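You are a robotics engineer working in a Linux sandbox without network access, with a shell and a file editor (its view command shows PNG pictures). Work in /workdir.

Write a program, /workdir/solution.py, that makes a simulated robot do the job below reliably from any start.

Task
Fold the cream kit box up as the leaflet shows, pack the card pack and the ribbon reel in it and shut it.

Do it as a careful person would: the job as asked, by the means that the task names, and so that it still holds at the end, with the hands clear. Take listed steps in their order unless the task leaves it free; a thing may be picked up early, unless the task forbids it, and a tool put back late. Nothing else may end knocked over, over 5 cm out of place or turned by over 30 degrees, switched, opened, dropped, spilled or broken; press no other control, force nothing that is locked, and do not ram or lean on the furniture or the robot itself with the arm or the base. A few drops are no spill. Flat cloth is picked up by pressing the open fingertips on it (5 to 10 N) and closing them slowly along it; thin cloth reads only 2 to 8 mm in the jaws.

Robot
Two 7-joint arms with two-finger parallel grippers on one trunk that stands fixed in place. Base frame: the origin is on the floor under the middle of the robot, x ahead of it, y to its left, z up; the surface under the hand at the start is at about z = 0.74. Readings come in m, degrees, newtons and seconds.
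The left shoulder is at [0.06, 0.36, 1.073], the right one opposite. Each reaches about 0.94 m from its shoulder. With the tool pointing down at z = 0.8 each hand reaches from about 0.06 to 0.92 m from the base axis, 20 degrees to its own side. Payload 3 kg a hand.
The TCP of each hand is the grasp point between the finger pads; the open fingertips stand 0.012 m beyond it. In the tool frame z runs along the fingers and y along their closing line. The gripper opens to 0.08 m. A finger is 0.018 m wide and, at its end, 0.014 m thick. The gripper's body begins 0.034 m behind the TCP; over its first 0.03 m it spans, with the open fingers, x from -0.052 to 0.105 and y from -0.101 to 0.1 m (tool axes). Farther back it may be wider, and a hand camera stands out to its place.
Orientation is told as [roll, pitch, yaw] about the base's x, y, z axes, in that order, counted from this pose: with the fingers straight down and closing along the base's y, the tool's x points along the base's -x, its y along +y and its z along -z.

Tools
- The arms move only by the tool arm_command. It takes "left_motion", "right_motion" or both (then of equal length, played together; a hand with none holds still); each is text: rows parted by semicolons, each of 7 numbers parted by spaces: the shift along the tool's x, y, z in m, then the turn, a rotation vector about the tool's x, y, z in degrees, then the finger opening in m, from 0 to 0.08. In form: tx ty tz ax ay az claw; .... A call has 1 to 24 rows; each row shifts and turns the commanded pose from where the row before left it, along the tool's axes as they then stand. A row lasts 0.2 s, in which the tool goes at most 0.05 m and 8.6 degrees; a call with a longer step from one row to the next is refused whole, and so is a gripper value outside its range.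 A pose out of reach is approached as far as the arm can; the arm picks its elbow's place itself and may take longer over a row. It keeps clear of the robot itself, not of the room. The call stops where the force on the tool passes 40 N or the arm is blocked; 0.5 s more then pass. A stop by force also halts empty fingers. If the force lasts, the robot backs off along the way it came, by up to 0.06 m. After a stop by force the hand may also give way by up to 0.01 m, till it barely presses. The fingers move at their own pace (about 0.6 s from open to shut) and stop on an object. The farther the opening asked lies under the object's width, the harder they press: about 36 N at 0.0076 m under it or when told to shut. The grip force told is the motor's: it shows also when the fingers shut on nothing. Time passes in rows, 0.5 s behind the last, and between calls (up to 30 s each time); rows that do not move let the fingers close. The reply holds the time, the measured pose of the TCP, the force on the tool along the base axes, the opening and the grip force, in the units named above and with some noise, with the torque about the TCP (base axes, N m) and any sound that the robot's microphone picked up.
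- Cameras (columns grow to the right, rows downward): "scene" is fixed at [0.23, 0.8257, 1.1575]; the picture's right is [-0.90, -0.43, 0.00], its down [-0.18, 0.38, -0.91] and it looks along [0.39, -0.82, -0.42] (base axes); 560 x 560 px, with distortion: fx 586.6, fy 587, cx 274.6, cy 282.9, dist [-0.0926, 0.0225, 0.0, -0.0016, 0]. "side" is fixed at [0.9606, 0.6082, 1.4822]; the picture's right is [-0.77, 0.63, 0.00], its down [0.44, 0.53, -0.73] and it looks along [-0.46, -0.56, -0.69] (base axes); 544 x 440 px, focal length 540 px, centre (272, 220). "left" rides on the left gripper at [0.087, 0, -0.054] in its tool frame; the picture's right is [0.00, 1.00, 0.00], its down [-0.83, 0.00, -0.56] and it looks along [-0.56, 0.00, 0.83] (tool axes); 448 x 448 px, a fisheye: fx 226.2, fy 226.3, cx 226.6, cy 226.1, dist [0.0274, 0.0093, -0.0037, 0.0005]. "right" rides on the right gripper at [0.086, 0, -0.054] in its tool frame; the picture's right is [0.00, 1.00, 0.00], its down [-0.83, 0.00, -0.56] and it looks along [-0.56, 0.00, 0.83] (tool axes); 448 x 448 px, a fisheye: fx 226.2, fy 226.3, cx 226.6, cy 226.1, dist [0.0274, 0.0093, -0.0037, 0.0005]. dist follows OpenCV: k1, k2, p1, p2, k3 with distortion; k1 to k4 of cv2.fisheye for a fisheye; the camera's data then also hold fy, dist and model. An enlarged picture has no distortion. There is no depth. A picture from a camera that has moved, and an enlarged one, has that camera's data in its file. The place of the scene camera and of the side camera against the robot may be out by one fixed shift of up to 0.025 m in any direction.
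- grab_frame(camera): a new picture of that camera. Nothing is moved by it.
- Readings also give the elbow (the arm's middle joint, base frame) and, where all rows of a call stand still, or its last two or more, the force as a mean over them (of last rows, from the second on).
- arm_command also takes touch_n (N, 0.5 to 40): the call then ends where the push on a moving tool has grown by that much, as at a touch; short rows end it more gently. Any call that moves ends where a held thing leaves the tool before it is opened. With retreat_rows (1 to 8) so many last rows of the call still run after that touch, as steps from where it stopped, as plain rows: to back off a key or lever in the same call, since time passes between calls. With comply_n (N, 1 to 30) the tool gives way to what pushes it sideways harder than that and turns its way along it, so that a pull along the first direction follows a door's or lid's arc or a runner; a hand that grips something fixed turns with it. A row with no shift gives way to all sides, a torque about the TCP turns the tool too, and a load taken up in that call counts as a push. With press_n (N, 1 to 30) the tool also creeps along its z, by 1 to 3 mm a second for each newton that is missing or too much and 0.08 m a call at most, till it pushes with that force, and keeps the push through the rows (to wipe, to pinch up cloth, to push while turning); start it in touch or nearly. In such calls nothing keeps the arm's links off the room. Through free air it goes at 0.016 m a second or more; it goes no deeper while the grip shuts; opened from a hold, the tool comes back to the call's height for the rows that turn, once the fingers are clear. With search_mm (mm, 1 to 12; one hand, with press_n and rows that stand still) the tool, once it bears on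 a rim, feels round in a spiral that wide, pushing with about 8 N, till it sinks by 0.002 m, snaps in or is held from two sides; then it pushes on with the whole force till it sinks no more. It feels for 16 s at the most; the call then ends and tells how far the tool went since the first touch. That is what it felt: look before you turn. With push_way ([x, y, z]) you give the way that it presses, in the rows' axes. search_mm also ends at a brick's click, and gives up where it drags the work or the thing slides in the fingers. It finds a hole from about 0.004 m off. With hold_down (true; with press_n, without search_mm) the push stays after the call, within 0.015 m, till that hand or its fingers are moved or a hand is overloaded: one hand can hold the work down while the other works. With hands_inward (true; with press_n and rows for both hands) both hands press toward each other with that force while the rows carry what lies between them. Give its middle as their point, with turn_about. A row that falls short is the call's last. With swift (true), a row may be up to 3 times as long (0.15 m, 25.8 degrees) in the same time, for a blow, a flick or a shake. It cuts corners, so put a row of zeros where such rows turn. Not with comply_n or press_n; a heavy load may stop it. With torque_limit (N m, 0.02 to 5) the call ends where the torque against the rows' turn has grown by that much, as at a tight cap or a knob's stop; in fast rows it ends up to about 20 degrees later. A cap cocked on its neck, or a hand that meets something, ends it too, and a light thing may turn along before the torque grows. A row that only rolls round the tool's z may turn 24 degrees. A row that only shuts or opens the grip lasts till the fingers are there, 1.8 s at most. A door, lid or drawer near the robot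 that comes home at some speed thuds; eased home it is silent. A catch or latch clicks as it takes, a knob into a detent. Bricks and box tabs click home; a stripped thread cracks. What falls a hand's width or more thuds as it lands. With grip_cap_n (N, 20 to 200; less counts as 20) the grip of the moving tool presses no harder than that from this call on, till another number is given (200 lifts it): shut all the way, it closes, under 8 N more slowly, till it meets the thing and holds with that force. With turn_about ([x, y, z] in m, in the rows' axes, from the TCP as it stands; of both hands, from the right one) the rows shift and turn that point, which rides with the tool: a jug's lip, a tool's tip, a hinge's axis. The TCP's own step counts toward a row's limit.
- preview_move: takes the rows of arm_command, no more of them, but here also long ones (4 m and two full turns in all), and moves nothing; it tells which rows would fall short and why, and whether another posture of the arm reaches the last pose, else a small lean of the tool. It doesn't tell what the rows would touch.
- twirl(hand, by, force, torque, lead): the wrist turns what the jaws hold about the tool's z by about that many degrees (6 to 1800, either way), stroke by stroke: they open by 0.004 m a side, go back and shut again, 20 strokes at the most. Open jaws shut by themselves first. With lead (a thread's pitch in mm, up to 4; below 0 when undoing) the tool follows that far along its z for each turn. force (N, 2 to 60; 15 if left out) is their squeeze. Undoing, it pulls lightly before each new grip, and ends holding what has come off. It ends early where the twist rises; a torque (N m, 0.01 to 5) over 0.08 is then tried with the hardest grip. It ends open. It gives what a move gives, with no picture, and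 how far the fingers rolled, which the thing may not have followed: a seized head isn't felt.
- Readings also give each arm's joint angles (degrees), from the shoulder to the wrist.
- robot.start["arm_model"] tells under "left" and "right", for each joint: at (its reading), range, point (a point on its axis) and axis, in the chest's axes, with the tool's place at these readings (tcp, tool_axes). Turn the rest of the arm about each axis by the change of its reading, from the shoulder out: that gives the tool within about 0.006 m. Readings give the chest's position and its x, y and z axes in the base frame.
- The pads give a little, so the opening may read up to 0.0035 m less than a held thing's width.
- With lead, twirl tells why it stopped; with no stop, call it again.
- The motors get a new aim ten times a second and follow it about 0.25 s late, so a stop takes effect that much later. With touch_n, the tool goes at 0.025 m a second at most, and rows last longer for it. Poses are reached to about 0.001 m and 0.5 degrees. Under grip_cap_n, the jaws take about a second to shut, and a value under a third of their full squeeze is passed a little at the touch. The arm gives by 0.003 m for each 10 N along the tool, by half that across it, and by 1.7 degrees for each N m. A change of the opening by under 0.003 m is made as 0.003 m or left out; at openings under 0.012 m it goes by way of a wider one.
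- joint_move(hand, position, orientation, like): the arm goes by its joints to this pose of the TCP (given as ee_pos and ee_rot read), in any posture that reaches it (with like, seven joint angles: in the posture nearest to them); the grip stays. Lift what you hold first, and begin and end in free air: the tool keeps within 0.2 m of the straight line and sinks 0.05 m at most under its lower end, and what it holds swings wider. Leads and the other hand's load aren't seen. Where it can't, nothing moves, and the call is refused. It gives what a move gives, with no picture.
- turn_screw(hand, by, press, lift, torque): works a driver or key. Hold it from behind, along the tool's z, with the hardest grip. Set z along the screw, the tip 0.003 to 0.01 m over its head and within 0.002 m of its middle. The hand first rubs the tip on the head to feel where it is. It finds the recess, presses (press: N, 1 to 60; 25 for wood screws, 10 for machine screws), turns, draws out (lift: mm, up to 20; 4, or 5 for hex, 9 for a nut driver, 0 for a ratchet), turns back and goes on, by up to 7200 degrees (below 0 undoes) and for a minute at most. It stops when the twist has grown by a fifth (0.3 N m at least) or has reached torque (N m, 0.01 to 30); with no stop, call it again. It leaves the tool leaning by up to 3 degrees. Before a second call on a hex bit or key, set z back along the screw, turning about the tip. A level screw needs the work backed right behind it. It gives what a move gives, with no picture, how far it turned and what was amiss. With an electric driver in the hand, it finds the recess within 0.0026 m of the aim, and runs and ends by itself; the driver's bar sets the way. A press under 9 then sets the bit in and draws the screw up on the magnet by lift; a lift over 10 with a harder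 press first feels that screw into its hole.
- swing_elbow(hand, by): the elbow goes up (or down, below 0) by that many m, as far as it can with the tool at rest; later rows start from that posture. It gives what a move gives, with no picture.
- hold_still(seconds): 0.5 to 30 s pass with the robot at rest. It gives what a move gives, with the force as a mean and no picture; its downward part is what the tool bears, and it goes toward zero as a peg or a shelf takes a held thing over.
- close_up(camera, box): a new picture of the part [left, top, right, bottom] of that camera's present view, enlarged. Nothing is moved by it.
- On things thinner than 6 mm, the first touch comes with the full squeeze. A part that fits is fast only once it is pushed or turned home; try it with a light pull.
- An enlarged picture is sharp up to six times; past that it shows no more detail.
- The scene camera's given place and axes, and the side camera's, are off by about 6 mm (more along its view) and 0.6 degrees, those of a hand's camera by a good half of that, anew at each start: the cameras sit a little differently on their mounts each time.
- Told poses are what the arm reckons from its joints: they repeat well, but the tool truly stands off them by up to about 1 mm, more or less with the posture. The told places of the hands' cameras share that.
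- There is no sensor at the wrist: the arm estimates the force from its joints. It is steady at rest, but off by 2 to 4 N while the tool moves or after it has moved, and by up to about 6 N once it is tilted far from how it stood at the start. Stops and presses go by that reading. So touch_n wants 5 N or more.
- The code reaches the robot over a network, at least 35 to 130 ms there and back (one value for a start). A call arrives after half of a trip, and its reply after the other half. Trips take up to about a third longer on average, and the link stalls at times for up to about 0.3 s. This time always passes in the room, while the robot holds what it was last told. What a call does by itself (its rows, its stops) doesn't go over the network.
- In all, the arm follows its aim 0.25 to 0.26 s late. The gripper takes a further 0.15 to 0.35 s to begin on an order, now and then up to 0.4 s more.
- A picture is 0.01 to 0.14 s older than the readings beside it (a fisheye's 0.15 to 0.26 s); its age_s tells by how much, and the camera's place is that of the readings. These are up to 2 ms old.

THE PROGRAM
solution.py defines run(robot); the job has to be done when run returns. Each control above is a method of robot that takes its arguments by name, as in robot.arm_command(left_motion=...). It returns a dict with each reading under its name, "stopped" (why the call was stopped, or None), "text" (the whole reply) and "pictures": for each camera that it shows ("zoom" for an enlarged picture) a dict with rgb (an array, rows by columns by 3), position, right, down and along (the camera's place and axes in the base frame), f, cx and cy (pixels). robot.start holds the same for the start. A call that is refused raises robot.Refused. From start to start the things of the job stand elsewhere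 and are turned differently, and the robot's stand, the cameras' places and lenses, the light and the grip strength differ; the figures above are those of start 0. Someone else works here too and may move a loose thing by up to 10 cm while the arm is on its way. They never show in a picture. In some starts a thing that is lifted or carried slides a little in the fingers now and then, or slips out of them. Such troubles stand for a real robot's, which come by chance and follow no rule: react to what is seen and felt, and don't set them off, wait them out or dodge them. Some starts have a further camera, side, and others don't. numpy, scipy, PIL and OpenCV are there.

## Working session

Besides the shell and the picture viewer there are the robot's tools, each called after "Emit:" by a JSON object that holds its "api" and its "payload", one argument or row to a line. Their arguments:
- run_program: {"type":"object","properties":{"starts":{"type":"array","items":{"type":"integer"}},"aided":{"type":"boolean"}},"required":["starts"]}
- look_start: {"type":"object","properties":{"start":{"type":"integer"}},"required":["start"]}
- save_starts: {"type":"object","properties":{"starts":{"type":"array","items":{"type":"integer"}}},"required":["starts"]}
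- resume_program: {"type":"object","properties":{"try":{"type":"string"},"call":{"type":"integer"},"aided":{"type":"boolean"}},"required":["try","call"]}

Start 0 reads:
t: 0.0
left_ee_pos: [0.6218, 0.3139, 1.0504]
left_ee_rot: [0.0, 0.0, 0.0]
left_ft_force: [0.0, 0.0, 0.0]
left_ft_torque: [0.0, 0.0, 0.0]
left_finger_gap: 0.0799
left_gripper_force: 0.0
left_joint angles: [5.1, 3.9, -0.4, 116.8, 0.0, 59.3, 4.7]
left_elbow: [0.1629, 0.351, 1.383]
right_ee_pos: [0.6249, -0.2808, 1.0496]
right_ee_rot: [0.0, 0.0, 0.0]
right_ft_force: [0.0, 0.0, 0.0]
right_ft_torque: [0.0, 0.0, 0.0]
right_finger_gap: 0.0799
right_gripper_force: 0.1
right_joint angles: [4.9, 5.1, 3.2, 115.5, -0.3, 59.5, 8.2]
right_elbow: [0.1689, -0.3458, 1.381]
chest position: [0.0001, 0.0, 1.073]
chest axes: [[1.0, 0.0, 0.0], [0.0, 1.0, 0.0], [0.0, 0.0, 1.0]]
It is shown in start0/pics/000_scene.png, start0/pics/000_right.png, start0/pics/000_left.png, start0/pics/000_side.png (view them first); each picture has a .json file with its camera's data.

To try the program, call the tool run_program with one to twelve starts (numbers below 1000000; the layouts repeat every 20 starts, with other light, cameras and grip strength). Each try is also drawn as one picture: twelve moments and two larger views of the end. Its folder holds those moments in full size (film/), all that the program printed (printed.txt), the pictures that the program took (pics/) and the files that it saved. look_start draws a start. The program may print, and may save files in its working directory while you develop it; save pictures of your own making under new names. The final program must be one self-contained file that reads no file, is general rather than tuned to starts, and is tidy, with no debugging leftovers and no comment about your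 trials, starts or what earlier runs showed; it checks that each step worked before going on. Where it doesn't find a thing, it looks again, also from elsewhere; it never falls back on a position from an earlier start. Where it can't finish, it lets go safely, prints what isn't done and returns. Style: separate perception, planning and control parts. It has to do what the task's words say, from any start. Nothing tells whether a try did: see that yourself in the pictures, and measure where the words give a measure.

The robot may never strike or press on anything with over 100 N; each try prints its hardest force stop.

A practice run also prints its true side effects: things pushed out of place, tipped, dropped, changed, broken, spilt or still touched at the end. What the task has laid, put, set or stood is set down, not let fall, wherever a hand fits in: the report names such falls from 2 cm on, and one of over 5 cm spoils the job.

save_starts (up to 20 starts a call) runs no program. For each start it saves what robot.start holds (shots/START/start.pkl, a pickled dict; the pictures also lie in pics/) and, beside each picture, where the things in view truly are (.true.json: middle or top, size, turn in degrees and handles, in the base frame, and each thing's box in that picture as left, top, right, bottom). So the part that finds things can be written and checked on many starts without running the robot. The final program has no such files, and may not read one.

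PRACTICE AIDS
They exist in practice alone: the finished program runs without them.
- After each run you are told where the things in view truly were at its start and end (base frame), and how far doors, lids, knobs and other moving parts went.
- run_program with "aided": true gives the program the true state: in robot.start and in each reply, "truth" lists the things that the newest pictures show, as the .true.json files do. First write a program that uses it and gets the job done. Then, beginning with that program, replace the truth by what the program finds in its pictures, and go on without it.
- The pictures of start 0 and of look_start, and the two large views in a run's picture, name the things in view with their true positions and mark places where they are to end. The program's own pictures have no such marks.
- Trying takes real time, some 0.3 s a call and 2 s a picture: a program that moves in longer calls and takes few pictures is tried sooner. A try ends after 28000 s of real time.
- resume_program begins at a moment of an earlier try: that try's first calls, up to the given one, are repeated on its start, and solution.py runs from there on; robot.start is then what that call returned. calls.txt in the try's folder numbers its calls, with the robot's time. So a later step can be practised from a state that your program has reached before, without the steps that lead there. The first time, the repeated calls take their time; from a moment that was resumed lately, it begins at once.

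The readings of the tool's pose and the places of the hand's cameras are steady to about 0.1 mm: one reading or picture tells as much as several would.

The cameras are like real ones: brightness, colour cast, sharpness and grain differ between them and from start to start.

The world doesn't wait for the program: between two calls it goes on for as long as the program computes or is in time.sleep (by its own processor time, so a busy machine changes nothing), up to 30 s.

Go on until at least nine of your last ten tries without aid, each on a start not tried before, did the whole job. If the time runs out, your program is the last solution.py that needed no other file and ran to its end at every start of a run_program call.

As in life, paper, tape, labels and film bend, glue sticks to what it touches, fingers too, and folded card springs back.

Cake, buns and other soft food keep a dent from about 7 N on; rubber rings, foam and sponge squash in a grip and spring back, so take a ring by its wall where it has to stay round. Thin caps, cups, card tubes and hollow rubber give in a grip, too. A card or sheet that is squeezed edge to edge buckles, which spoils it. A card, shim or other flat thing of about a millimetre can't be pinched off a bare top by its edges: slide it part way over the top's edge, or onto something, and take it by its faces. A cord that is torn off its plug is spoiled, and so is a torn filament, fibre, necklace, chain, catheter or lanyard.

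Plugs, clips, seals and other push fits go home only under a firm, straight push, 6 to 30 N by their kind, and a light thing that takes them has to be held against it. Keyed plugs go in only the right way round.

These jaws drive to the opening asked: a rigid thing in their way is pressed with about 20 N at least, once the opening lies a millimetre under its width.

```bash
cd /workdir; ls -laR . | head -50; for f in start0/pics/*.json; do echo $f; cat $f; echo; done; nproc; free -g; python3 -V; pip list 2>/dev/null
```

```text
.:
total 16
drwxr-xr-x  4 agent agent 4096 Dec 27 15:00 .
drwxr-xr-x 22 root  root  4096 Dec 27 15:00 ..
drwxr-xr-x  2 agent agent 4096 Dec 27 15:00 pics
drwxr-xr-x  3 agent agent 4096 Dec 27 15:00 start0

./pics:
total 8
drwxr-xr-x 2 agent agent 4096 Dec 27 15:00 .
drwxr-xr-x 4 agent agent 4096 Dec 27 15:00 ..

./start0:
total 12
drwxr-xr-x 3 agent agent 4096 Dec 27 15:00 .
drwxr-xr-x 4 agent agent 4096 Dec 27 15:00 ..
drwxr-xr-x 2 agent agent 4096 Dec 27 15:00 pics

./start0/pics:
total 1384
drwxr-xr-x 2 agent agent   4096 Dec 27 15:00 .
drwxr-xr-x 3 agent agent   4096 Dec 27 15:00 ..
-rw-r--r-- 1 agent agent    271 Jan  1  1970 000_left.json
-rw-r--r-- 1 agent agent 296735 Jan  1  1970 000_left.png
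-rw-r--r-- 1 agent agent    272 Jan  1  1970 000_right.json
-rw-r--r-- 1 agent agent 283086 Jan  1  1970 000_right.png
-rw-r--r-- 1 agent agent    272 Jan  1  1970 000_scene.json
-rw-r--r-- 1 agent agent 450002 Jan  1  1970 000_scene.png
-rw-r--r-- 1 agent agent    197 Jan  1  1970 000_side.json
-rw-r--r-- 1 agent agent 353006 Jan  1  1970 000_side.png
start0/pics/000_left.json
{"position": [0.5362, 0.3133, 1.1042], "right": [0.0002, 1.0, 0.0024], "down": [0.8274, -0.0015, 0.5616], "along": [0.5616, 0.0019, -0.8274], "f": 226.2, "cx": 226.6, "cy": 226.1, "fy": 226.3, "dist": [0.0274, 0.0093, -0.0037, 0.0005], "model": "fisheye", "age_s": 0.224}
start0/pics/000_right.json
{"position": [0.5395, -0.2803, 1.1038], "right": [-0.0009, 1.0, 0.0018], "down": [0.8275, -0.0002, 0.5614], "along": [0.5614, 0.002, -0.8275], "f": 226.2, "cx": 226.6, "cy": 226.1, "fy": 226.3, "dist": [0.0274, 0.0093, -0.0037, 0.0005], "model": "fisheye", "age_s": 0.227}
start0/pics/000_scene.json
{"position": [0.23, 0.8257, 1.1575], "right": [-0.9044, -0.4267, 0.0], "down": [-0.1775, 0.3763, -0.9093], "along": [0.388, -0.8224, -0.4161], "f": 586.6, "cx": 274.6, "cy": 282.9, "fy": 587.0, "dist": [-0.0926, 0.0225, 0.0, -0.0016, 0], "model": "radial", "age_s": 0.025}
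start0/pics/000_side.json
{"position": [0.9606, 0.6082, 1.4822], "right": [-0.773, 0.6344, 0.0], "down": [0.4361, 0.5314, -0.7262], "along": [-0.4607, -0.5614, -0.6875], "f": 539.6, "cx": 272.0, "cy": 220.0, "age_s": 0.021}
2
               total        used        free      shared  buff/cache   available
Mem:               3           0           3           0           0           3
Swap:              0           0           0
Python 3.13.15
```

View /workdir/start0/pics/000_scene.png

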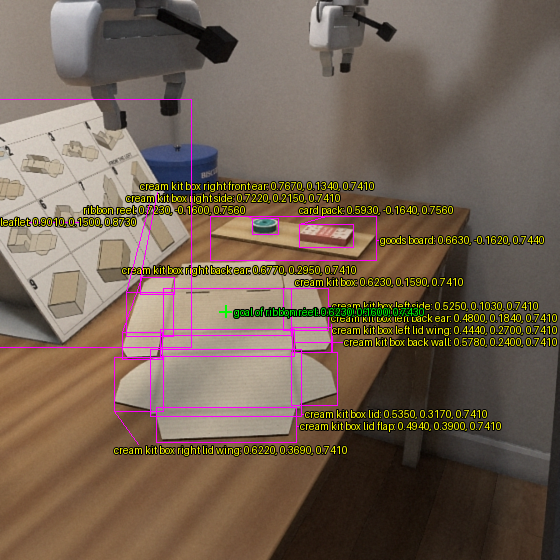

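View /workdir/start0/pics/000_right.png

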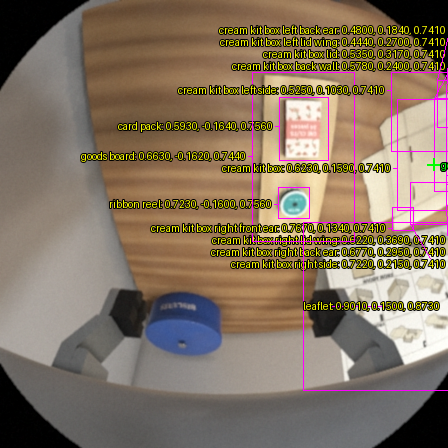

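View /workdir/start0/pics/000_left.png

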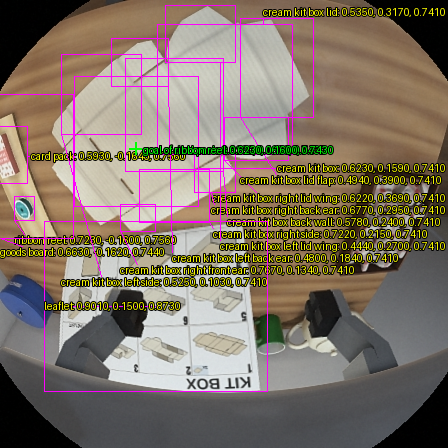

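View /workdir/start0/pics/000_side.png

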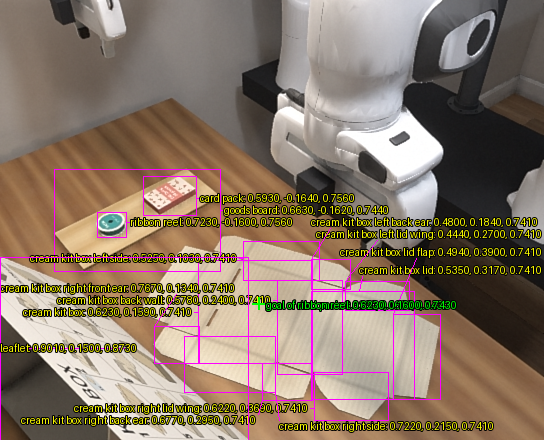

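Emit:
{"api": "save_starts", "payload": {
  "starts": [0,1,2,3,4,5,6,7,8,9,10,11,12,13,14,15,16,17,18,19]
}}

```text
shots/0: start.pkl, pics/000_scene.true.json, pics/000_right.true.json, pics/000_left.true.json, pics/000_side.true.json
shots/1: start.pkl, pics/000_scene.true.json, pics/000_right.true.json, pics/000_left.true.json, pics/000_side.true.json
shots/2: start.pkl, pics/000_scene.true.json, pics/000_right.true.json, pics/000_left.true.json, pics/000_side.true.json
shots/3: start.pkl, pics/000_scene.true.json, pics/000_right.true.json, pics/000_left.true.json, pics/000_side.true.json
shots/4: start.pkl, pics/000_scene.true.json, pics/000_right.true.json, pics/000_left.true.json, pics/000_side.true.json
shots/5: start.pkl, pics/000_scene.true.json, pics/000_right.true.json, pics/000_left.true.json, pics/000_side.true.json
shots/6: start.pkl, pics/000_scene.true.json, pics/000_right.true.json, pics/000_left.true.json, pics/000_side.true.json
shots/7: start.pkl, pics/000_scene.true.json, pics/000_right.true.json, pics/000_left.true.json, pics/000_side.true.json
shots/8: start.pkl, pics/000_scene.true.json, pics/000_right.true.json, pics/000_left.true.json, pics/000_side.true.json
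shots/9: start.pkl, pics/000_scene.true.json, pics/000_right.true.json, pics/000_left.true.json, pics/000_side.true.json
shots/10: start.pkl, pics/000_scene.true.json, pics/000_right.true.json, pics/000_left.true.json, pics/000_side.true.json
shots/11: start.pkl, pics/000_scene.true.json, pics/000_right.true.json, pics/000_left.true.json, pics/000_side.true.json
shots/12: start.pkl, pics/000_scene.true.json, pics/000_right.true.json, pics/000_left.true.json, pics/000_side.true.json
shots/13: start.pkl, pics/000_scene.true.json, pics/000_right.true.json, pics/000_left.true.json, pics/000_side.true.json
shots/14: start.pkl, pics/000_scene.true.json, pics/000_right.true.json, pics/000_left.true.json, pics/000_side.true.json
shots/15: start.pkl, pics/000_scene.true.json, pics/000_right.true.json, pics/000_left.true.json, pics/000_side.true.json
shots/16: start.pkl, pics/000_scene.true.json, pics/000_right.true.json, pics/000_left.true.json, pics/000_side.true.json
shots/17: start.pkl, pics/000_scene.true.json, pics/000_right.true.json, pics/000_left.true.json, pics/000_side.true.json
shots/18: start.pkl, pics/000_scene.true.json, pics/000_right.true.json, pics/000_left.true.json, pics/000_side.true.json
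shots/19: start.pkl, pics/000_scene.true.json, pics/000_right.true.json, pics/000_left.true.json, pics/000_side.true.json
```

```bash
cd /workdir; ls shots/0 shots/0/pics shots/1/pics; cat shots/0/pics/000_scene.true.json; echo; python3 -c "
import pickle
d=pickle.load(open('shots/0/start.pkl','rb'))
for k,v in d.items():
    if k=='pictures':
        for c,p in v.items(): print(c,{a:(b.shape if hasattr(b,'shape') and a=='rgb' else b) for a,b in p.items()})
    else: print(k,repr(v))
"; python3 -c "
import numpy, scipy, cv2, PIL; print(numpy.__version__, scipy.__version__, cv2.__version__, PIL.__version__)"; python3 -c "import matplotlib"; python3 -c "import mujoco"; which gcc g++
```

```text
shots/0:
pics
start.pkl

shots/0/pics:
000_left.json
000_left.png
000_left.true.json
000_right.json
000_right.png
000_right.true.json
000_scene.json
000_scene.png
000_scene.true.json
000_side.json
000_side.png
000_side.true.json

shots/1/pics:
000_left.json
000_left.png
000_left.true.json
000_right.json
000_right.png
000_right.true.json
000_scene.json
000_scene.png
000_scene.true.json
000_side.json
000_side.png
000_side.true.json
{"time_s": 0.0, "things": [{"name": "cream kit box", "centre": [0.623, 0.159, 0.741], "size": [0.173, 0.133, 0.003], "yaw": 29.0, "tilt": 0, "foot_top_z": [0.74, 0.743], "box": [163, 288, 291, 335]}, {"name": "card pack", "centre": [0.593, -0.164, 0.756], "size": [0.055, 0.09, 0.016], "yaw": -85.0, "tilt": 0, "foot_top_z": [0.748, 0.764], "box": [299, 224, 353, 247]}, {"name": "cream kit box inside", "top": [0.623, 0.16, 0.743], "size": [0.146, 0.096], "yaw": 29.0}, {"name": "ribbon reel", "centre": [0.723, -0.16, 0.756], "size": [0.052, 0.052, 0.016], "yaw": -88.0, "tilt": 0, "foot_top_z": [0.748, 0.764], "box": [252, 218, 278, 234]}, {"name": "cream kit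 box right lid wing", "centre": [0.622, 0.369, 0.741], "handles": [[0.63, 0.389, 0.741]], "moves": "turns", "axis": [0.49, -0.87, 0.0], "pivot": [0.606, 0.357, 0.741], "now": 0.0, "shut_open": [90.0, 0.0], "box": [114, 357, 163, 411]}, {"name": "cream kit box right back ear", "centre": [0.677, 0.295, 0.741], "handles": [[0.662, 0.313, 0.741]], "moves": "turns", "axis": [0.87, 0.49, 0.0], "pivot": [0.692, 0.27, 0.741], "now": 0.0, "shut_open": [90.0, 0.0], "box": [122, 332, 162, 359]}, {"name": "cream kit box back wall", "centre": [0.578, 0.24, 0.741], "moves": "turns", "axis": [0.87, 0.49, 0.0], "pivot": [0.591, 0.217, 0.741], "now": -0.0, "shut_open": [90.0, 0.0], "box": [160, 329, 294, 356]}, {"name": "cream kit box lid", "centre": [0.535, 0.317, 0.741], "moves": "turns", "axis": [0.87, 0.49, 0.0], "pivot": [0.565, 0.263, 0.741], "now": -0.0, "shut_open": [90.0, 0.0], "box": [150, 349, 301, 416]}, {"name": "goods board", "centre": [0.663, -0.162, 0.744], "size": [0.12, 0.3, 0.008], "yaw": -88.0, "tilt": 0, "foot_top_z": [0.74, 0.748], "box": [210, 216, 376, 260]}, {"name": "cream kit box right side", "centre": [0.722, 0.215, 0.741], "moves": "turns", "axis": [0.49, -0.87, 0.0], "pivot": [0.699, 0.201, 0.741], "now": -0.0, "shut_open": [90.0, 0.0], "box": [126, 292, 173, 336]}, {"name": "cream kit box lid flap", "centre": [0.494, 0.39, 0.741], "handles": [[0.486, 0.403, 0.741]], "moves": "turns", "axis": [0.87, 0.49, 0.0], "pivot": [0.504, 0.37, 0.741], "now": 0.0, "shut_open": [90.0, 0.0], "box": [156, 407, 296, 442]}, {"name": "cream kit box left lid wing", "centre": [0.444, 0.27, 0.741], "handles": [[0.423, 0.272, 0.741]], "moves": "turns", "axis": [-0.49, 0.87, 0.0], "pivot": [0.463, 0.277, 0.741], "now": 0.0, "shut_open": [90.0, 0.0], "box": [291, 352, 337, 405]},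 {"name": "cream kit box left back ear", "centre": [0.48, 0.184, 0.741], "handles": [[0.478, 0.209, 0.741]], "moves": "turns", "axis": [0.87, 0.49, 0.0], "pivot": [0.493, 0.158, 0.741], "now": 0.0, "shut_open": [90.0, 0.0], "box": [292, 327, 331, 352]}, {"name": "cream kit box right front ear", "centre": [0.767, 0.134, 0.741], "handles": [[0.775, 0.112, 0.741]], "moves": "turns", "axis": [-0.87, -0.49, 0.0], "pivot": [0.754, 0.16, 0.741], "now": -0.0, "shut_open": [90.0, 0.0], "box": [140, 277, 174, 294]}, {"name": "cream kit box left side", "centre": [0.525, 0.103, 0.741], "moves": "turns", "axis": [-0.49, 0.87, 0.0], "pivot": [0.548, 0.117, 0.741], "now": -0.0, "shut_open": [90.0, 0.0], "box": [283, 288, 328, 330]}, {"name": "leaflet", "centre": [0.901, 0.15, 0.873], "size": [0.42, 0.193, 0.265], "yaw": -81.0, "tilt": 0, "foot_top_z": [0.74, 1.005], "box": [-20, 99, 191, 347]}]}
stopped None
text 't: 0.0\nleft_ee_pos: [0.6218, 0.3139, 1.0504]\nleft_ee_rot: [0.0, 0.0, 0.0]\nleft_ft_force: [0.0, 0.0, 0.0]\nleft_ft_torque: [0.0, 0.0, 0.0]\nleft_finger_gap: 0.0799\nleft_gripper_force: 0.0\nleft_joint angles: [5.1, 3.9, -0.4, 116.8, 0.0, 59.3, 4.7]\nleft_elbow: [0.1629, 0.351, 1.383]\nright_ee_pos: [0.6249, -0.2808, 1.0496]\nright_ee_rot: [0.0, 0.0, 0.0]\nright_ft_force: [0.0, 0.0, 0.0]\nright_ft_torque: [0.0, 0.0, 0.0]\nright_finger_gap: 0.0799\nright_gripper_force: 0.1\nright_joint angles: [4.9, 5.1, 3.2, 115.5, -0.3, 59.5, 8.2]\nright_elbow: [0.1689, -0.3458, 1.381]\nchest position: [0.0001, 0.0, 1.073]\nchest axes: [[1.0, 0.0, 0.0], [0.0, 1.0, 0.0], [0.0, 0.0, 1.0]]'
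t 0.0
left_ee_pos [0.6218, 0.3139, 1.0504]
left_ee_rot [0.0, 0.0, 0.0]
left_ft_force [0.0, 0.0, 0.0]
left_ft_torque [0.0, 0.0, 0.0]
left_finger_gap 0.0799
left_gripper_force 0.0
left_joint angles [5.1, 3.9, -0.4, 116.8, 0.0, 59.3, 4.7]
left_elbow [0.1629, 0.351, 1.383]
right_ee_pos [0.6249, -0.2808, 1.0496]
right_ee_rot [0.0, 0.0, 0.0]
right_ft_force [0.0, 0.0, 0.0]
right_ft_torque [0.0, 0.0, 0.0]
right_finger_gap 0.0799
right_gripper_force 0.1
right_joint angles [4.9, 5.1, 3.2, 115.5, -0.3, 59.5, 8.2]
right_elbow [0.1689, -0.3458, 1.381]
chest position [0.0001, 0.0, 1.073]
chest axes [[1.0, 0.0, 0.0], [0.0, 1.0, 0.0], [0.0, 0.0, 1.0]]
scene {'position': array([0.23  , 0.8257, 1.1575]), 'right': array([-0.9044, -0.4267,  0.    ]), 'down': array([-0.1775,  0.3763, -0.9093]), 'along': array([ 0.388 , -0.8224, -0.4161]), 'f': 586.6, 'cx': 274.6, 'cy': 282.9, 'fy': 587.0, 'dist': array([-0.0926,  0.0225,  0.    , -0.0016,  0.    ]), 'model': 'radial', 'age_s': 0.025, 'rgb': (560, 560, 3)}
right {'position': array([ 0.5395, -0.2803,  1.1038]), 'right': array([-9.0e-04,  1.0e+00,  1.8e-03]), 'down': array([ 8.275e-01, -2.000e-04,  5.614e-01]), 'along': array([ 0.5614,  0.002 , -0.8275]), 'f': 226.2, 'cx': 226.6, 'cy': 226.1, 'fy': 226.3, 'dist': array([ 0.0274,  0.0093, -0.0037,  0.0005]), 'model': 'fisheye', 'age_s': 0.227, 'rgb': (448, 448, 3)}
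left {'position': array([0.5362, 0.3133, 1.1042]), 'right': array([2.0e-04, 1.0e+00, 2.4e-03]), 'down': array([ 0.8274, -0.0015,  0.5616]), 'along': array([ 0.5616,  0.0019, -0.8274]), 'f': 226.2, 'cx': 226.6, 'cy': 226.1, 'fy': 226.3, 'dist': array([ 0.0274,  0.0093, -0.0037,  0.0005]), 'model': 'fisheye', 'age_s': 0.224, 'rgb': (448, 448, 3)}
side {'position': array([0.9606, 0.6082, 1.4822]), 'right': array([-0.773 ,  0.6344,  0.    ]), 'down': array([ 0.4361,  0.5314, -0.7262]), 'along': array([-0.4607, -0.5614, -0.6875]), 'f': 539.6, 'cx': 272.0, 'cy': 220.0, 'age_s': 0.021, 'rgb': (440, 544, 3)}
arm_model {'left': {'at': [5.06, 3.88, -0.39, 116.83, 0.01, 59.31, 4.67], 'range': [[-164.0, 164.0], [-99.0, 99.0], [-164.0, 164.0], [6.0, 174.0], [-164.0, 164.0], [-33.0, 179.0], [-209.0, 119.0]], 'point': [[0.06, 0.36, 0.0], [0.06, 0.36, 0.0], [0.0813, 0.3581, 0.3153], [0.1633, 0.3514, 0.3097], [0.5344, 0.3211, 0.1845], [0.5344, 0.3211, 0.1845], [0.6221, 0.314, 0.0775]], 'axis': [[0.0, 0.0, -1.0], [0.0883, 0.9961, 0.0], [-0.0674, 0.006, -0.9977], [0.0815, 0.9967, 0.0005], [-0.8569, 0.0699, 0.5107], [0.0814, 0.9967, 0.0003], [0.0003, -0.0003, 1.0]], 'slides': [False, False, False, False, False, False, False], 'tcp': [0.622, 0.314, -0.0225], 'tool_axes': [[-1.0, 0.0, 0.0003], [0.0, 1.0, 0.0003], [-0.0003, 0.0003, -1.0]]}, 'right': {'at': [4.88, 5.05, 3.17, 115.45, -0.32, 59.55, 8.17], 'range': [[-164.0, 164.0], [-99.0, 99.0], [-164.0, 164.0], [6.0, 174.0], [-164.0, 164.0], [-33.0, 179.0], [-209.0, 119.0]], 'point': [[0.06, -0.36, 0.0], [0.06, -0.36, 0.0], [0.0877, -0.3576, 0.3148], [0.1691, -0.3461, 0.3075], [0.5381, -0.2934, 0.1837], [0.5381, -0.2934, 0.1837], [0.6251, -0.2808, 0.0767]], 'axis': [[0.0, 0.0, 1.0], [-0.0851, 0.9964, 0.0], [0.0877, 0.0075, 0.9961], [-0.1399, 0.9902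, 0.0049], [0.8529, 0.123, -0.5075], [-0.1427, 0.9898, 0.0], [-0.0007, -0.0001, -1.0]], 'slides': [False, False, False, False, False, False, False], 'tcp': [0.625, -0.2808, -0.0233], 'tool_axes': [[-1.0, -0.0006, 0.0007], [-0.0006, 1.0, -0.0001], [-0.0007, -0.0001, -1.0]]}}
2.3.5 1.16.1 4.12.0 12.3.0Traceback (most recent call last):
  File "<string>", line 1, in <module>
    import matplotlib
ModuleNotFoundError: No module named 'matplotlib'
which: no gcc in (/usr/local/sbin:/usr/local/bin:/usr/sbin:/usr/bin:/sbin:/bin)
which: no g++ in (/usr/local/sbin:/usr/local/bin:/usr/sbin:/usr/bin:/sbin:/bin)
```

View /workdir/shots/0/pics/000_left.png

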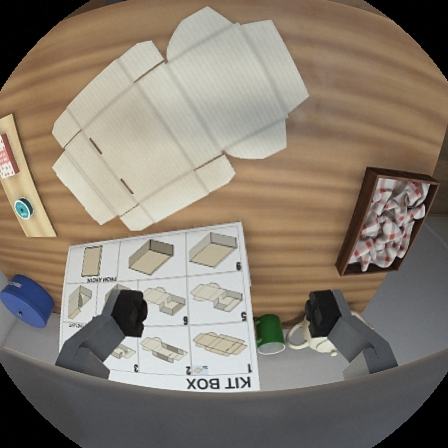

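```bash
cd /workdir; mkdir -p dev; cat > dev/mont.py <<'E'
import sys, numpy as np
from PIL import Image, ImageDraw
def mont(files, cols, out, size=None, labels=None):
    ims=[Image.open(f).convert('RGB') if isinstance(f,str) else Image.fromarray(f) for f in files]
    if size: ims=[i.resize((size,int(size*i.height/i.width)),Image.LANCZOS) for i in ims]
    w=max(i.width for i in ims);h=max(i.height for i in ims)
    rows=(len(ims)+cols-1)//cols
    M=Image.new('RGB',(w*cols,h*rows))
    d=ImageDraw.Draw(M)
    for k,i in enumerate(ims):
        M.paste(i,((k%cols)*w,(k//cols)*h))
        lab=labels[k] if labels else (files[k].split('/')[-1] if isinstance(files[k],str) else str(k))
        d.text(((k%cols)*w+3,(k//cols)*h+3),lab,fill=(255,255,0))
    M.save(out)
if __name__=='__main__':
    mont(sys.argv[4:],int(sys.argv[2]),sys.argv[1],int(sys.argv[3]) or None)
E
cd dev; python3 -c "
from mont import mont
mont([f'../shots/{i}/pics/000_scene.png' for i in range(20)],5,'m_scene.png',380,[str(i) for i in range(20)])
mont([f'../shots/{i}/pics/000_left.png' for i in range(20)],5,'m_left.png',380,[str(i) for i in range(20)])
mont([f'../shots/{i}/pics/000_right.png' for i in range(20)],5,'m_right.png',380,[str(i) for i in range(20)])
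"
cd ..; python3 - <<'E'
import json,glob,pickle
for s in range(20):
    T={}
    for f in glob.glob(f'shots/{s}/pics/*.true.json'):
        for t in json.load(open(f))['things']: T[t['name']]=t
    d=pickle.load(open(f'shots/{s}/start.pkl','rb'))
    print(s,d['left_ee_pos'],d['right_ee_pos'],d['chest position'],list(d['pictures']), d['pictures']['scene']['position'])
    for n,t in T.items():
        if 'size' in t: print('   ',n,t.get('centre',t.get('top')),t['size'],t['yaw'])
E
```

```text
0 [0.6218, 0.3139, 1.0504] [0.6249, -0.2808, 1.0496] [0.0001, 0.0, 1.073] ['scene', 'right', 'left', 'side'] [0.23   0.8257 1.1575]
    cream kit box [0.623, 0.159, 0.741] [0.173, 0.133, 0.003] 29.0
    card pack [0.593, -0.164, 0.756] [0.055, 0.09, 0.016] -85.0
    cream kit box inside [0.623, 0.16, 0.743] [0.146, 0.096] 29.0
    ribbon reel [0.723, -0.16, 0.756] [0.052, 0.052, 0.016] -88.0
    goods board [0.663, -0.162, 0.744] [0.12, 0.3, 0.008] -88.0
    leaflet [0.901, 0.15, 0.873] [0.42, 0.193, 0.265] -81.0
1 [0.5345, 0.1504, 1.0335] [0.4748, -0.3126, 1.0452] [-0.0001, 0.0001, 1.0731] ['scene', 'right', 'left', 'side'] [0.0775 0.6278 1.2305]
    cream kit box [0.539, 0.065, 0.741] [0.173, 0.133, 0.003] -14.0
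    card pack [0.54, -0.22, 0.756] [0.055, 0.09, 0.016] -98.0
    cream kit box inside [0.539, 0.067, 0.743] [0.146, 0.096] -14.0
    ribbon reel [0.668, -0.245, 0.756] [0.052, 0.052, 0.016] -101.0
    goods board [0.609, -0.233, 0.744] [0.12, 0.3, 0.008] -101.0
    leaflet [0.818, 0.127, 0.873] [0.42, 0.193, 0.265] -95.0
2 [0.6494, 0.2401, 0.9734] [0.5102, -0.1784, 0.9908] [-0.0001, 0.0001, 1.073] ['scene', 'right', 'left', 'side'] [-0.0045  0.765   1.0955]
    cream kit box [0.471, 0.112, 0.741] [0.173, 0.133, 0.003] 1.0
    card pack [0.551, -0.203, 0.756] [0.055, 0.09, 0.016] 91.0
    cream kit box inside [0.471, 0.114, 0.743] [0.146, 0.096] 1.0
    ribbon reel [0.421, -0.198, 0.756] [0.052, 0.052, 0.016] 88.0
    leaflet [0.712, 0.125, 0.873] [0.42, 0.193, 0.265] -90.0
    goods board [0.481, -0.2, 0.744] [0.12, 0.3, 0.008] 88.0
3 [0.5282, 0.2349, 1.0811] [0.5042, -0.1954, 1.0368] [0.0001, 0.0, 1.073] ['scene', 'right', 'left', 'side'] [0.1036 0.8802 1.1881]
    cream kit box [0.403, 0.16, 0.741] [0.173, 0.133, 0.003] -19.0
    card pack [0.512, -0.161, 0.756] [0.055, 0.09, 0.016] 100.0
    cream kit box inside [0.404, 0.161, 0.743] [0.146, 0.096] -19.0
    ribbon reel [0.383, -0.176, 0.756] [0.052, 0.052, 0.016] 97.0
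    goods board [0.443, -0.169, 0.744] [0.12, 0.3, 0.008] 97.0
    leaflet [0.76, 0.166, 0.873] [0.42, 0.193, 0.265] -82.0
4 [0.5549, 0.2472, 1.0819] [0.5232, -0.2059, 1.011] [0.0002, -0.0001, 1.0729] ['scene', 'right', 'left', 'side'] [0.3348 1.2412 1.1277]
    cream kit box [0.644, 0.16, 0.741] [0.173, 0.133, 0.003] 24.0
    card pack [0.623, -0.17, 0.756] [0.055, 0.09, 0.016] 120.0
    cream kit box inside [0.643, 0.161, 0.743] [0.146, 0.096] 24.0
    ribbon reel [0.507, -0.23, 0.756] [0.052, 0.052, 0.016] 117.0
    goods board [0.56, -0.203, 0.744] [0.12, 0.3, 0.008] 117.0
5 [0.6696, 0.182, 1.0107] [0.5081, -0.2311, 1.0449] [-0.0001, -0.0001, 1.073] ['scene', 'right', 'left', 'side'] [0.3592 0.8533 1.1199]
    cream kit box [0.504, 0.095, 0.741] [0.173, 0.133, 0.003] 27.0
    card pack [0.47, -0.202, 0.756] [0.055, 0.09, 0.016] -73.0
    cream kit box inside [0.503, 0.096, 0.743] [0.146, 0.096] 27.0
    ribbon reel [0.596, -0.17, 0.756] [0.052, 0.052, 0.016] -76.0
    leaflet [0.819, 0.069, 0.873] [0.42, 0.193, 0.265] -90.0
    goods board [0.537, -0.185, 0.744] [0.12, 0.3, 0.008] -76.0
6 [0.6031, 0.2352, 0.974] [0.4657, -0.2306, 0.9815] [0.0001, -0.0, 1.0732] ['scene', 'right', 'left', 'side'] [0.4376 0.847  1.1877]
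    cream kit box [0.45, 0.129, 0.741] [0.173, 0.133, 0.003] -21.0
    card pack [0.507, -0.212, 0.756] [0.055, 0.09, 0.016] 65.0
    cream kit box inside [0.451, 0.131, 0.743] [0.146, 0.096] -21.0
    ribbon reel [0.392, -0.151, 0.756] [0.052, 0.052, 0.016] 62.0
    goods board [0.445, -0.179, 0.744] [0.12, 0.3, 0.008] 62.0
    leaflet [0.787, 0.036, 0.873] [0.42, 0.193, 0.265] -109.0
7 [0.5519, 0.3168, 1.0356] [0.5321, -0.2221, 1.0312] [0.0002, -0.0001, 1.0731] ['scene', 'right', 'left', 'side'] [0.0904 1.1017 1.3757]
    cream kit box [0.583, 0.136, 0.741] [0.173, 0.133, 0.003] -4.0
    card pack [0.572, -0.139, 0.756] [0.055, 0.09, 0.016] 112.0
    cream kit box inside [0.583, 0.138, 0.743] [0.146, 0.096] -4.0
    ribbon reel [0.449, -0.181, 0.756] [0.052, 0.052, 0.016] 109.0
    goods board [0.506, -0.162, 0.744] [0.12, 0.3, 0.008] 109.0
8 [0.482, 0.0597, 0.9801] [0.4215, -0.4687, 1.0433] [0.0002, 0.0, 1.073] ['scene', 'right', 'left', 'side'] [0.1515 0.7284 1.0652]
    cream kit box [0.398, 0.003, 0.741] [0.173, 0.133, 0.003] 12.0
    card pack [0.353, -0.31, 0.756] [0.055, 0.09, 0.016] -81.0
    cream kit box inside [0.398, 0.005, 0.743] [0.146, 0.096] 12.0
    ribbon reel [0.482, -0.296, 0.756] [0.052, 0.052, 0.016] -84.0
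    leaflet [0.75, 0.063, 0.873] [0.42, 0.193, 0.265] -86.0
9 [0.5035, 0.1268, 0.9883] [0.5413, -0.2215, 0.9766] [0.0, 0.0001, 1.073] ['scene', 'right', 'left', 'side'] [0.5318 0.8384 1.1539]
    cream kit box [0.632, 0.091, 0.741] [0.173, 0.133, 0.003] -21.0
    card pack [0.678, -0.216, 0.756] [0.055, 0.09, 0.016] 104.0
    cream kit box inside [0.633, 0.093, 0.743] [0.146, 0.096] -21.0
    ribbon reel [0.55, -0.24, 0.756] [0.052, 0.052, 0.016] 101.0
    goods board [0.609, -0.229, 0.744] [0.12, 0.3, 0.008] 101.0
10 [0.5448, 0.1993, 1.003] [0.5781, -0.235, 1.0278] [0.0001, 0.0001, 1.073] ['scene', 'right', 'left', 'side'] [0.3073 0.9273 1.061 ]
    cream kit box [0.414, 0.158, 0.741] [0.173, 0.133, 0.003] 13.0
    card pack [0.528, -0.162, 0.756] [0.055, 0.09, 0.016] 99.0
    cream kit box inside [0.414, 0.159, 0.743] [0.146, 0.096] 13.0
    ribbon reel [0.399, -0.175, 0.756] [0.052, 0.052, 0.016] 96.0
    goods board [0.459, -0.169, 0.744] [0.12, 0.3, 0.008] 96.0
    leaflet [0.789, 0.089, 0.873] [0.42, 0.193, 0.265] -102.0
11 [0.6154, 0.2412, 1.0457] [0.5469, -0.309, 1.0708] [-0.0001, -0.0002, 1.0731] ['scene', 'right', 'left', 'side'] [0.2682 0.7578 1.0459]
    cream kit box [0.686, 0.09, 0.741] [0.173, 0.133, 0.003] 15.0
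    card pack [0.662, -0.247, 0.756] [0.055, 0.09, 0.016] -92.0
    cream kit box inside [0.686, 0.091, 0.743] [0.146, 0.096] 15.0
    ribbon reel [0.792, -0.257, 0.756] [0.052, 0.052, 0.016] -95.0
    goods board [0.732, -0.252, 0.744] [0.12, 0.3, 0.008] -95.0
12 [0.621, 0.1903, 1.056] [0.5052, -0.2267, 1.0487] [0.0001, -0.0, 1.0731] ['scene', 'right', 'left', 'side'] [0.1094 1.0521 1.3685]
    cream kit box [0.569, 0.107, 0.741] [0.173, 0.133, 0.003] -6.0
    card pack [0.606, -0.199, 0.756] [0.055, 0.09, 0.016] -84.0
    cream kit box inside [0.569, 0.109, 0.743] [0.146, 0.096] -6.0
    ribbon reel [0.736, -0.192, 0.756] [0.052, 0.052, 0.016] -87.0
    goods board [0.676, -0.195, 0.744] [0.12, 0.3, 0.008] -87.0
13 [0.5105, 0.2173, 1.0373] [0.4834, -0.1735, 1.0671] [-0.0001, -0.0, 1.0731] ['scene', 'right', 'left', 'side'] [0.1252 1.1501 1.3203]
    cream kit box [0.459, 0.169, 0.741] [0.173, 0.133, 0.003] -3.0
    card pack [0.414, -0.151, 0.756] [0.055, 0.09, 0.016] -111.0
    cream kit box inside [0.459, 0.171, 0.743] [0.146, 0.096] -3.0
    ribbon reel [0.533, -0.204, 0.756] [0.052, 0.052, 0.016] -114.0
    goods board [0.478, -0.18, 0.744] [0.12, 0.3, 0.008] -114.0
14 [0.4798, 0.0724, 1.0392] [0.4288, -0.2959, 0.9855] [0.0001, -0.0002, 1.0731] ['scene', 'right', 'left', 'side'] [-0.0704 -0.0218  1.4855]
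    cream kit box [0.531, 0.016, 0.741] [0.173, 0.133, 0.003] 9.0
    card pack [0.497, -0.294, 0.756] [0.055, 0.09, 0.016] -71.0
    cream kit box inside [0.531, 0.018, 0.743] [0.146, 0.096] 9.0
    ribbon reel [0.623, -0.26, 0.756] [0.052, 0.052, 0.016] -74.0
    goods board [0.565, -0.276, 0.744] [0.12, 0.3, 0.008] -74.0
15 [0.5406, 0.2845, 1.0105] [0.4973, -0.1597, 1.0772] [0.0002, -0.0001, 1.073] ['scene', 'right', 'left', 'side'] [0.1742 1.2305 1.1477]
    cream kit box [0.422, 0.168, 0.741] [0.173, 0.133, 0.003] 0.0
    card pack [0.446, -0.186, 0.756] [0.055, 0.09, 0.016] -76.0
    cream kit box inside [0.422, 0.17, 0.743] [0.146, 0.096] 0.0
    ribbon reel [0.573, -0.162, 0.756] [0.052, 0.052, 0.016] -79.0
    leaflet [0.721, 0.217, 0.873] [0.42, 0.193, 0.265] -101.0
    goods board [0.515, -0.173, 0.744] [0.12, 0.3, 0.008] -79.0
16 [0.6388, 0.1244, 1.0371] [0.4417, -0.3132, 1.0676] [-0.0001, -0.0, 1.0729] ['scene', 'right', 'left', 'side'] [0.2848 0.6844 1.2127]
    cream kit box [0.537, 0.017, 0.741] [0.173, 0.133, 0.003] 4.0
    card pack [0.539, -0.259, 0.756] [0.055, 0.09, 0.016] -85.0
    cream kit box inside [0.536, 0.019, 0.743] [0.146, 0.096] 4.0
    ribbon reel [0.669, -0.255, 0.756] [0.052, 0.052, 0.016] -88.0
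    leaflet [0.888, -0.013, 0.873] [0.42, 0.193, 0.265] -93.0
    goods board [0.609, -0.257, 0.744] [0.12, 0.3, 0.008] -88.0
17 [0.5101, 0.1944, 0.9796] [0.4672, -0.2727, 0.9898] [0.0001, -0.0001, 1.073] ['scene', 'right', 'left', 'side'] [0.1432 1.1161 1.359 ]
    cream kit box [0.487, 0.134, 0.741] [0.173, 0.133, 0.003] -17.0
    card pack [0.444, -0.211, 0.756] [0.055, 0.09, 0.016] -76.0
    cream kit box inside [0.488, 0.135, 0.743] [0.146, 0.096] -17.0
    ribbon reel [0.572, -0.185, 0.756] [0.052, 0.052, 0.016] -79.0
    goods board [0.513, -0.197, 0.744] [0.12, 0.3, 0.008] -79.0
    leaflet [0.748, 0.145, 0.873] [0.42, 0.193, 0.265] -100.0
18 [0.5891, 0.1654, 1.051] [0.5026, -0.2932, 1.0536] [-0.0, 0.0001, 1.0731] ['scene', 'right', 'left', 'side'] [0.2761 0.8129 1.1513]
    cream kit box [0.567, 0.097, 0.741] [0.173, 0.133, 0.003] -27.0
    card pack [0.659, -0.216, 0.756] [0.055, 0.09, 0.016] 98.0
    cream kit box inside [0.568, 0.099, 0.743] [0.146, 0.096] -27.0
    ribbon reel [0.529, -0.226, 0.756] [0.052, 0.052, 0.016] 95.0
    goods board [0.589, -0.222, 0.744] [0.12, 0.3, 0.008] 95.0
19 [0.5163, 0.177, 1.0099] [0.5849, -0.265, 1.0235] [-0.0, -0.0, 1.073] ['scene', 'right', 'left', 'side'] [0.2603 0.8042 1.1562]
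    cream kit box [0.572, 0.113, 0.741] [0.173, 0.133, 0.003] 9.0
    card pack [0.483, -0.219, 0.756] [0.055, 0.09, 0.016] -102.0
    cream kit box inside [0.572, 0.115, 0.743] [0.146, 0.096] 9.0
    ribbon reel [0.608, -0.254, 0.756] [0.052, 0.052, 0.016] -105.0
    goods board [0.55, -0.238, 0.744] [0.12, 0.3, 0.008] -105.0
```

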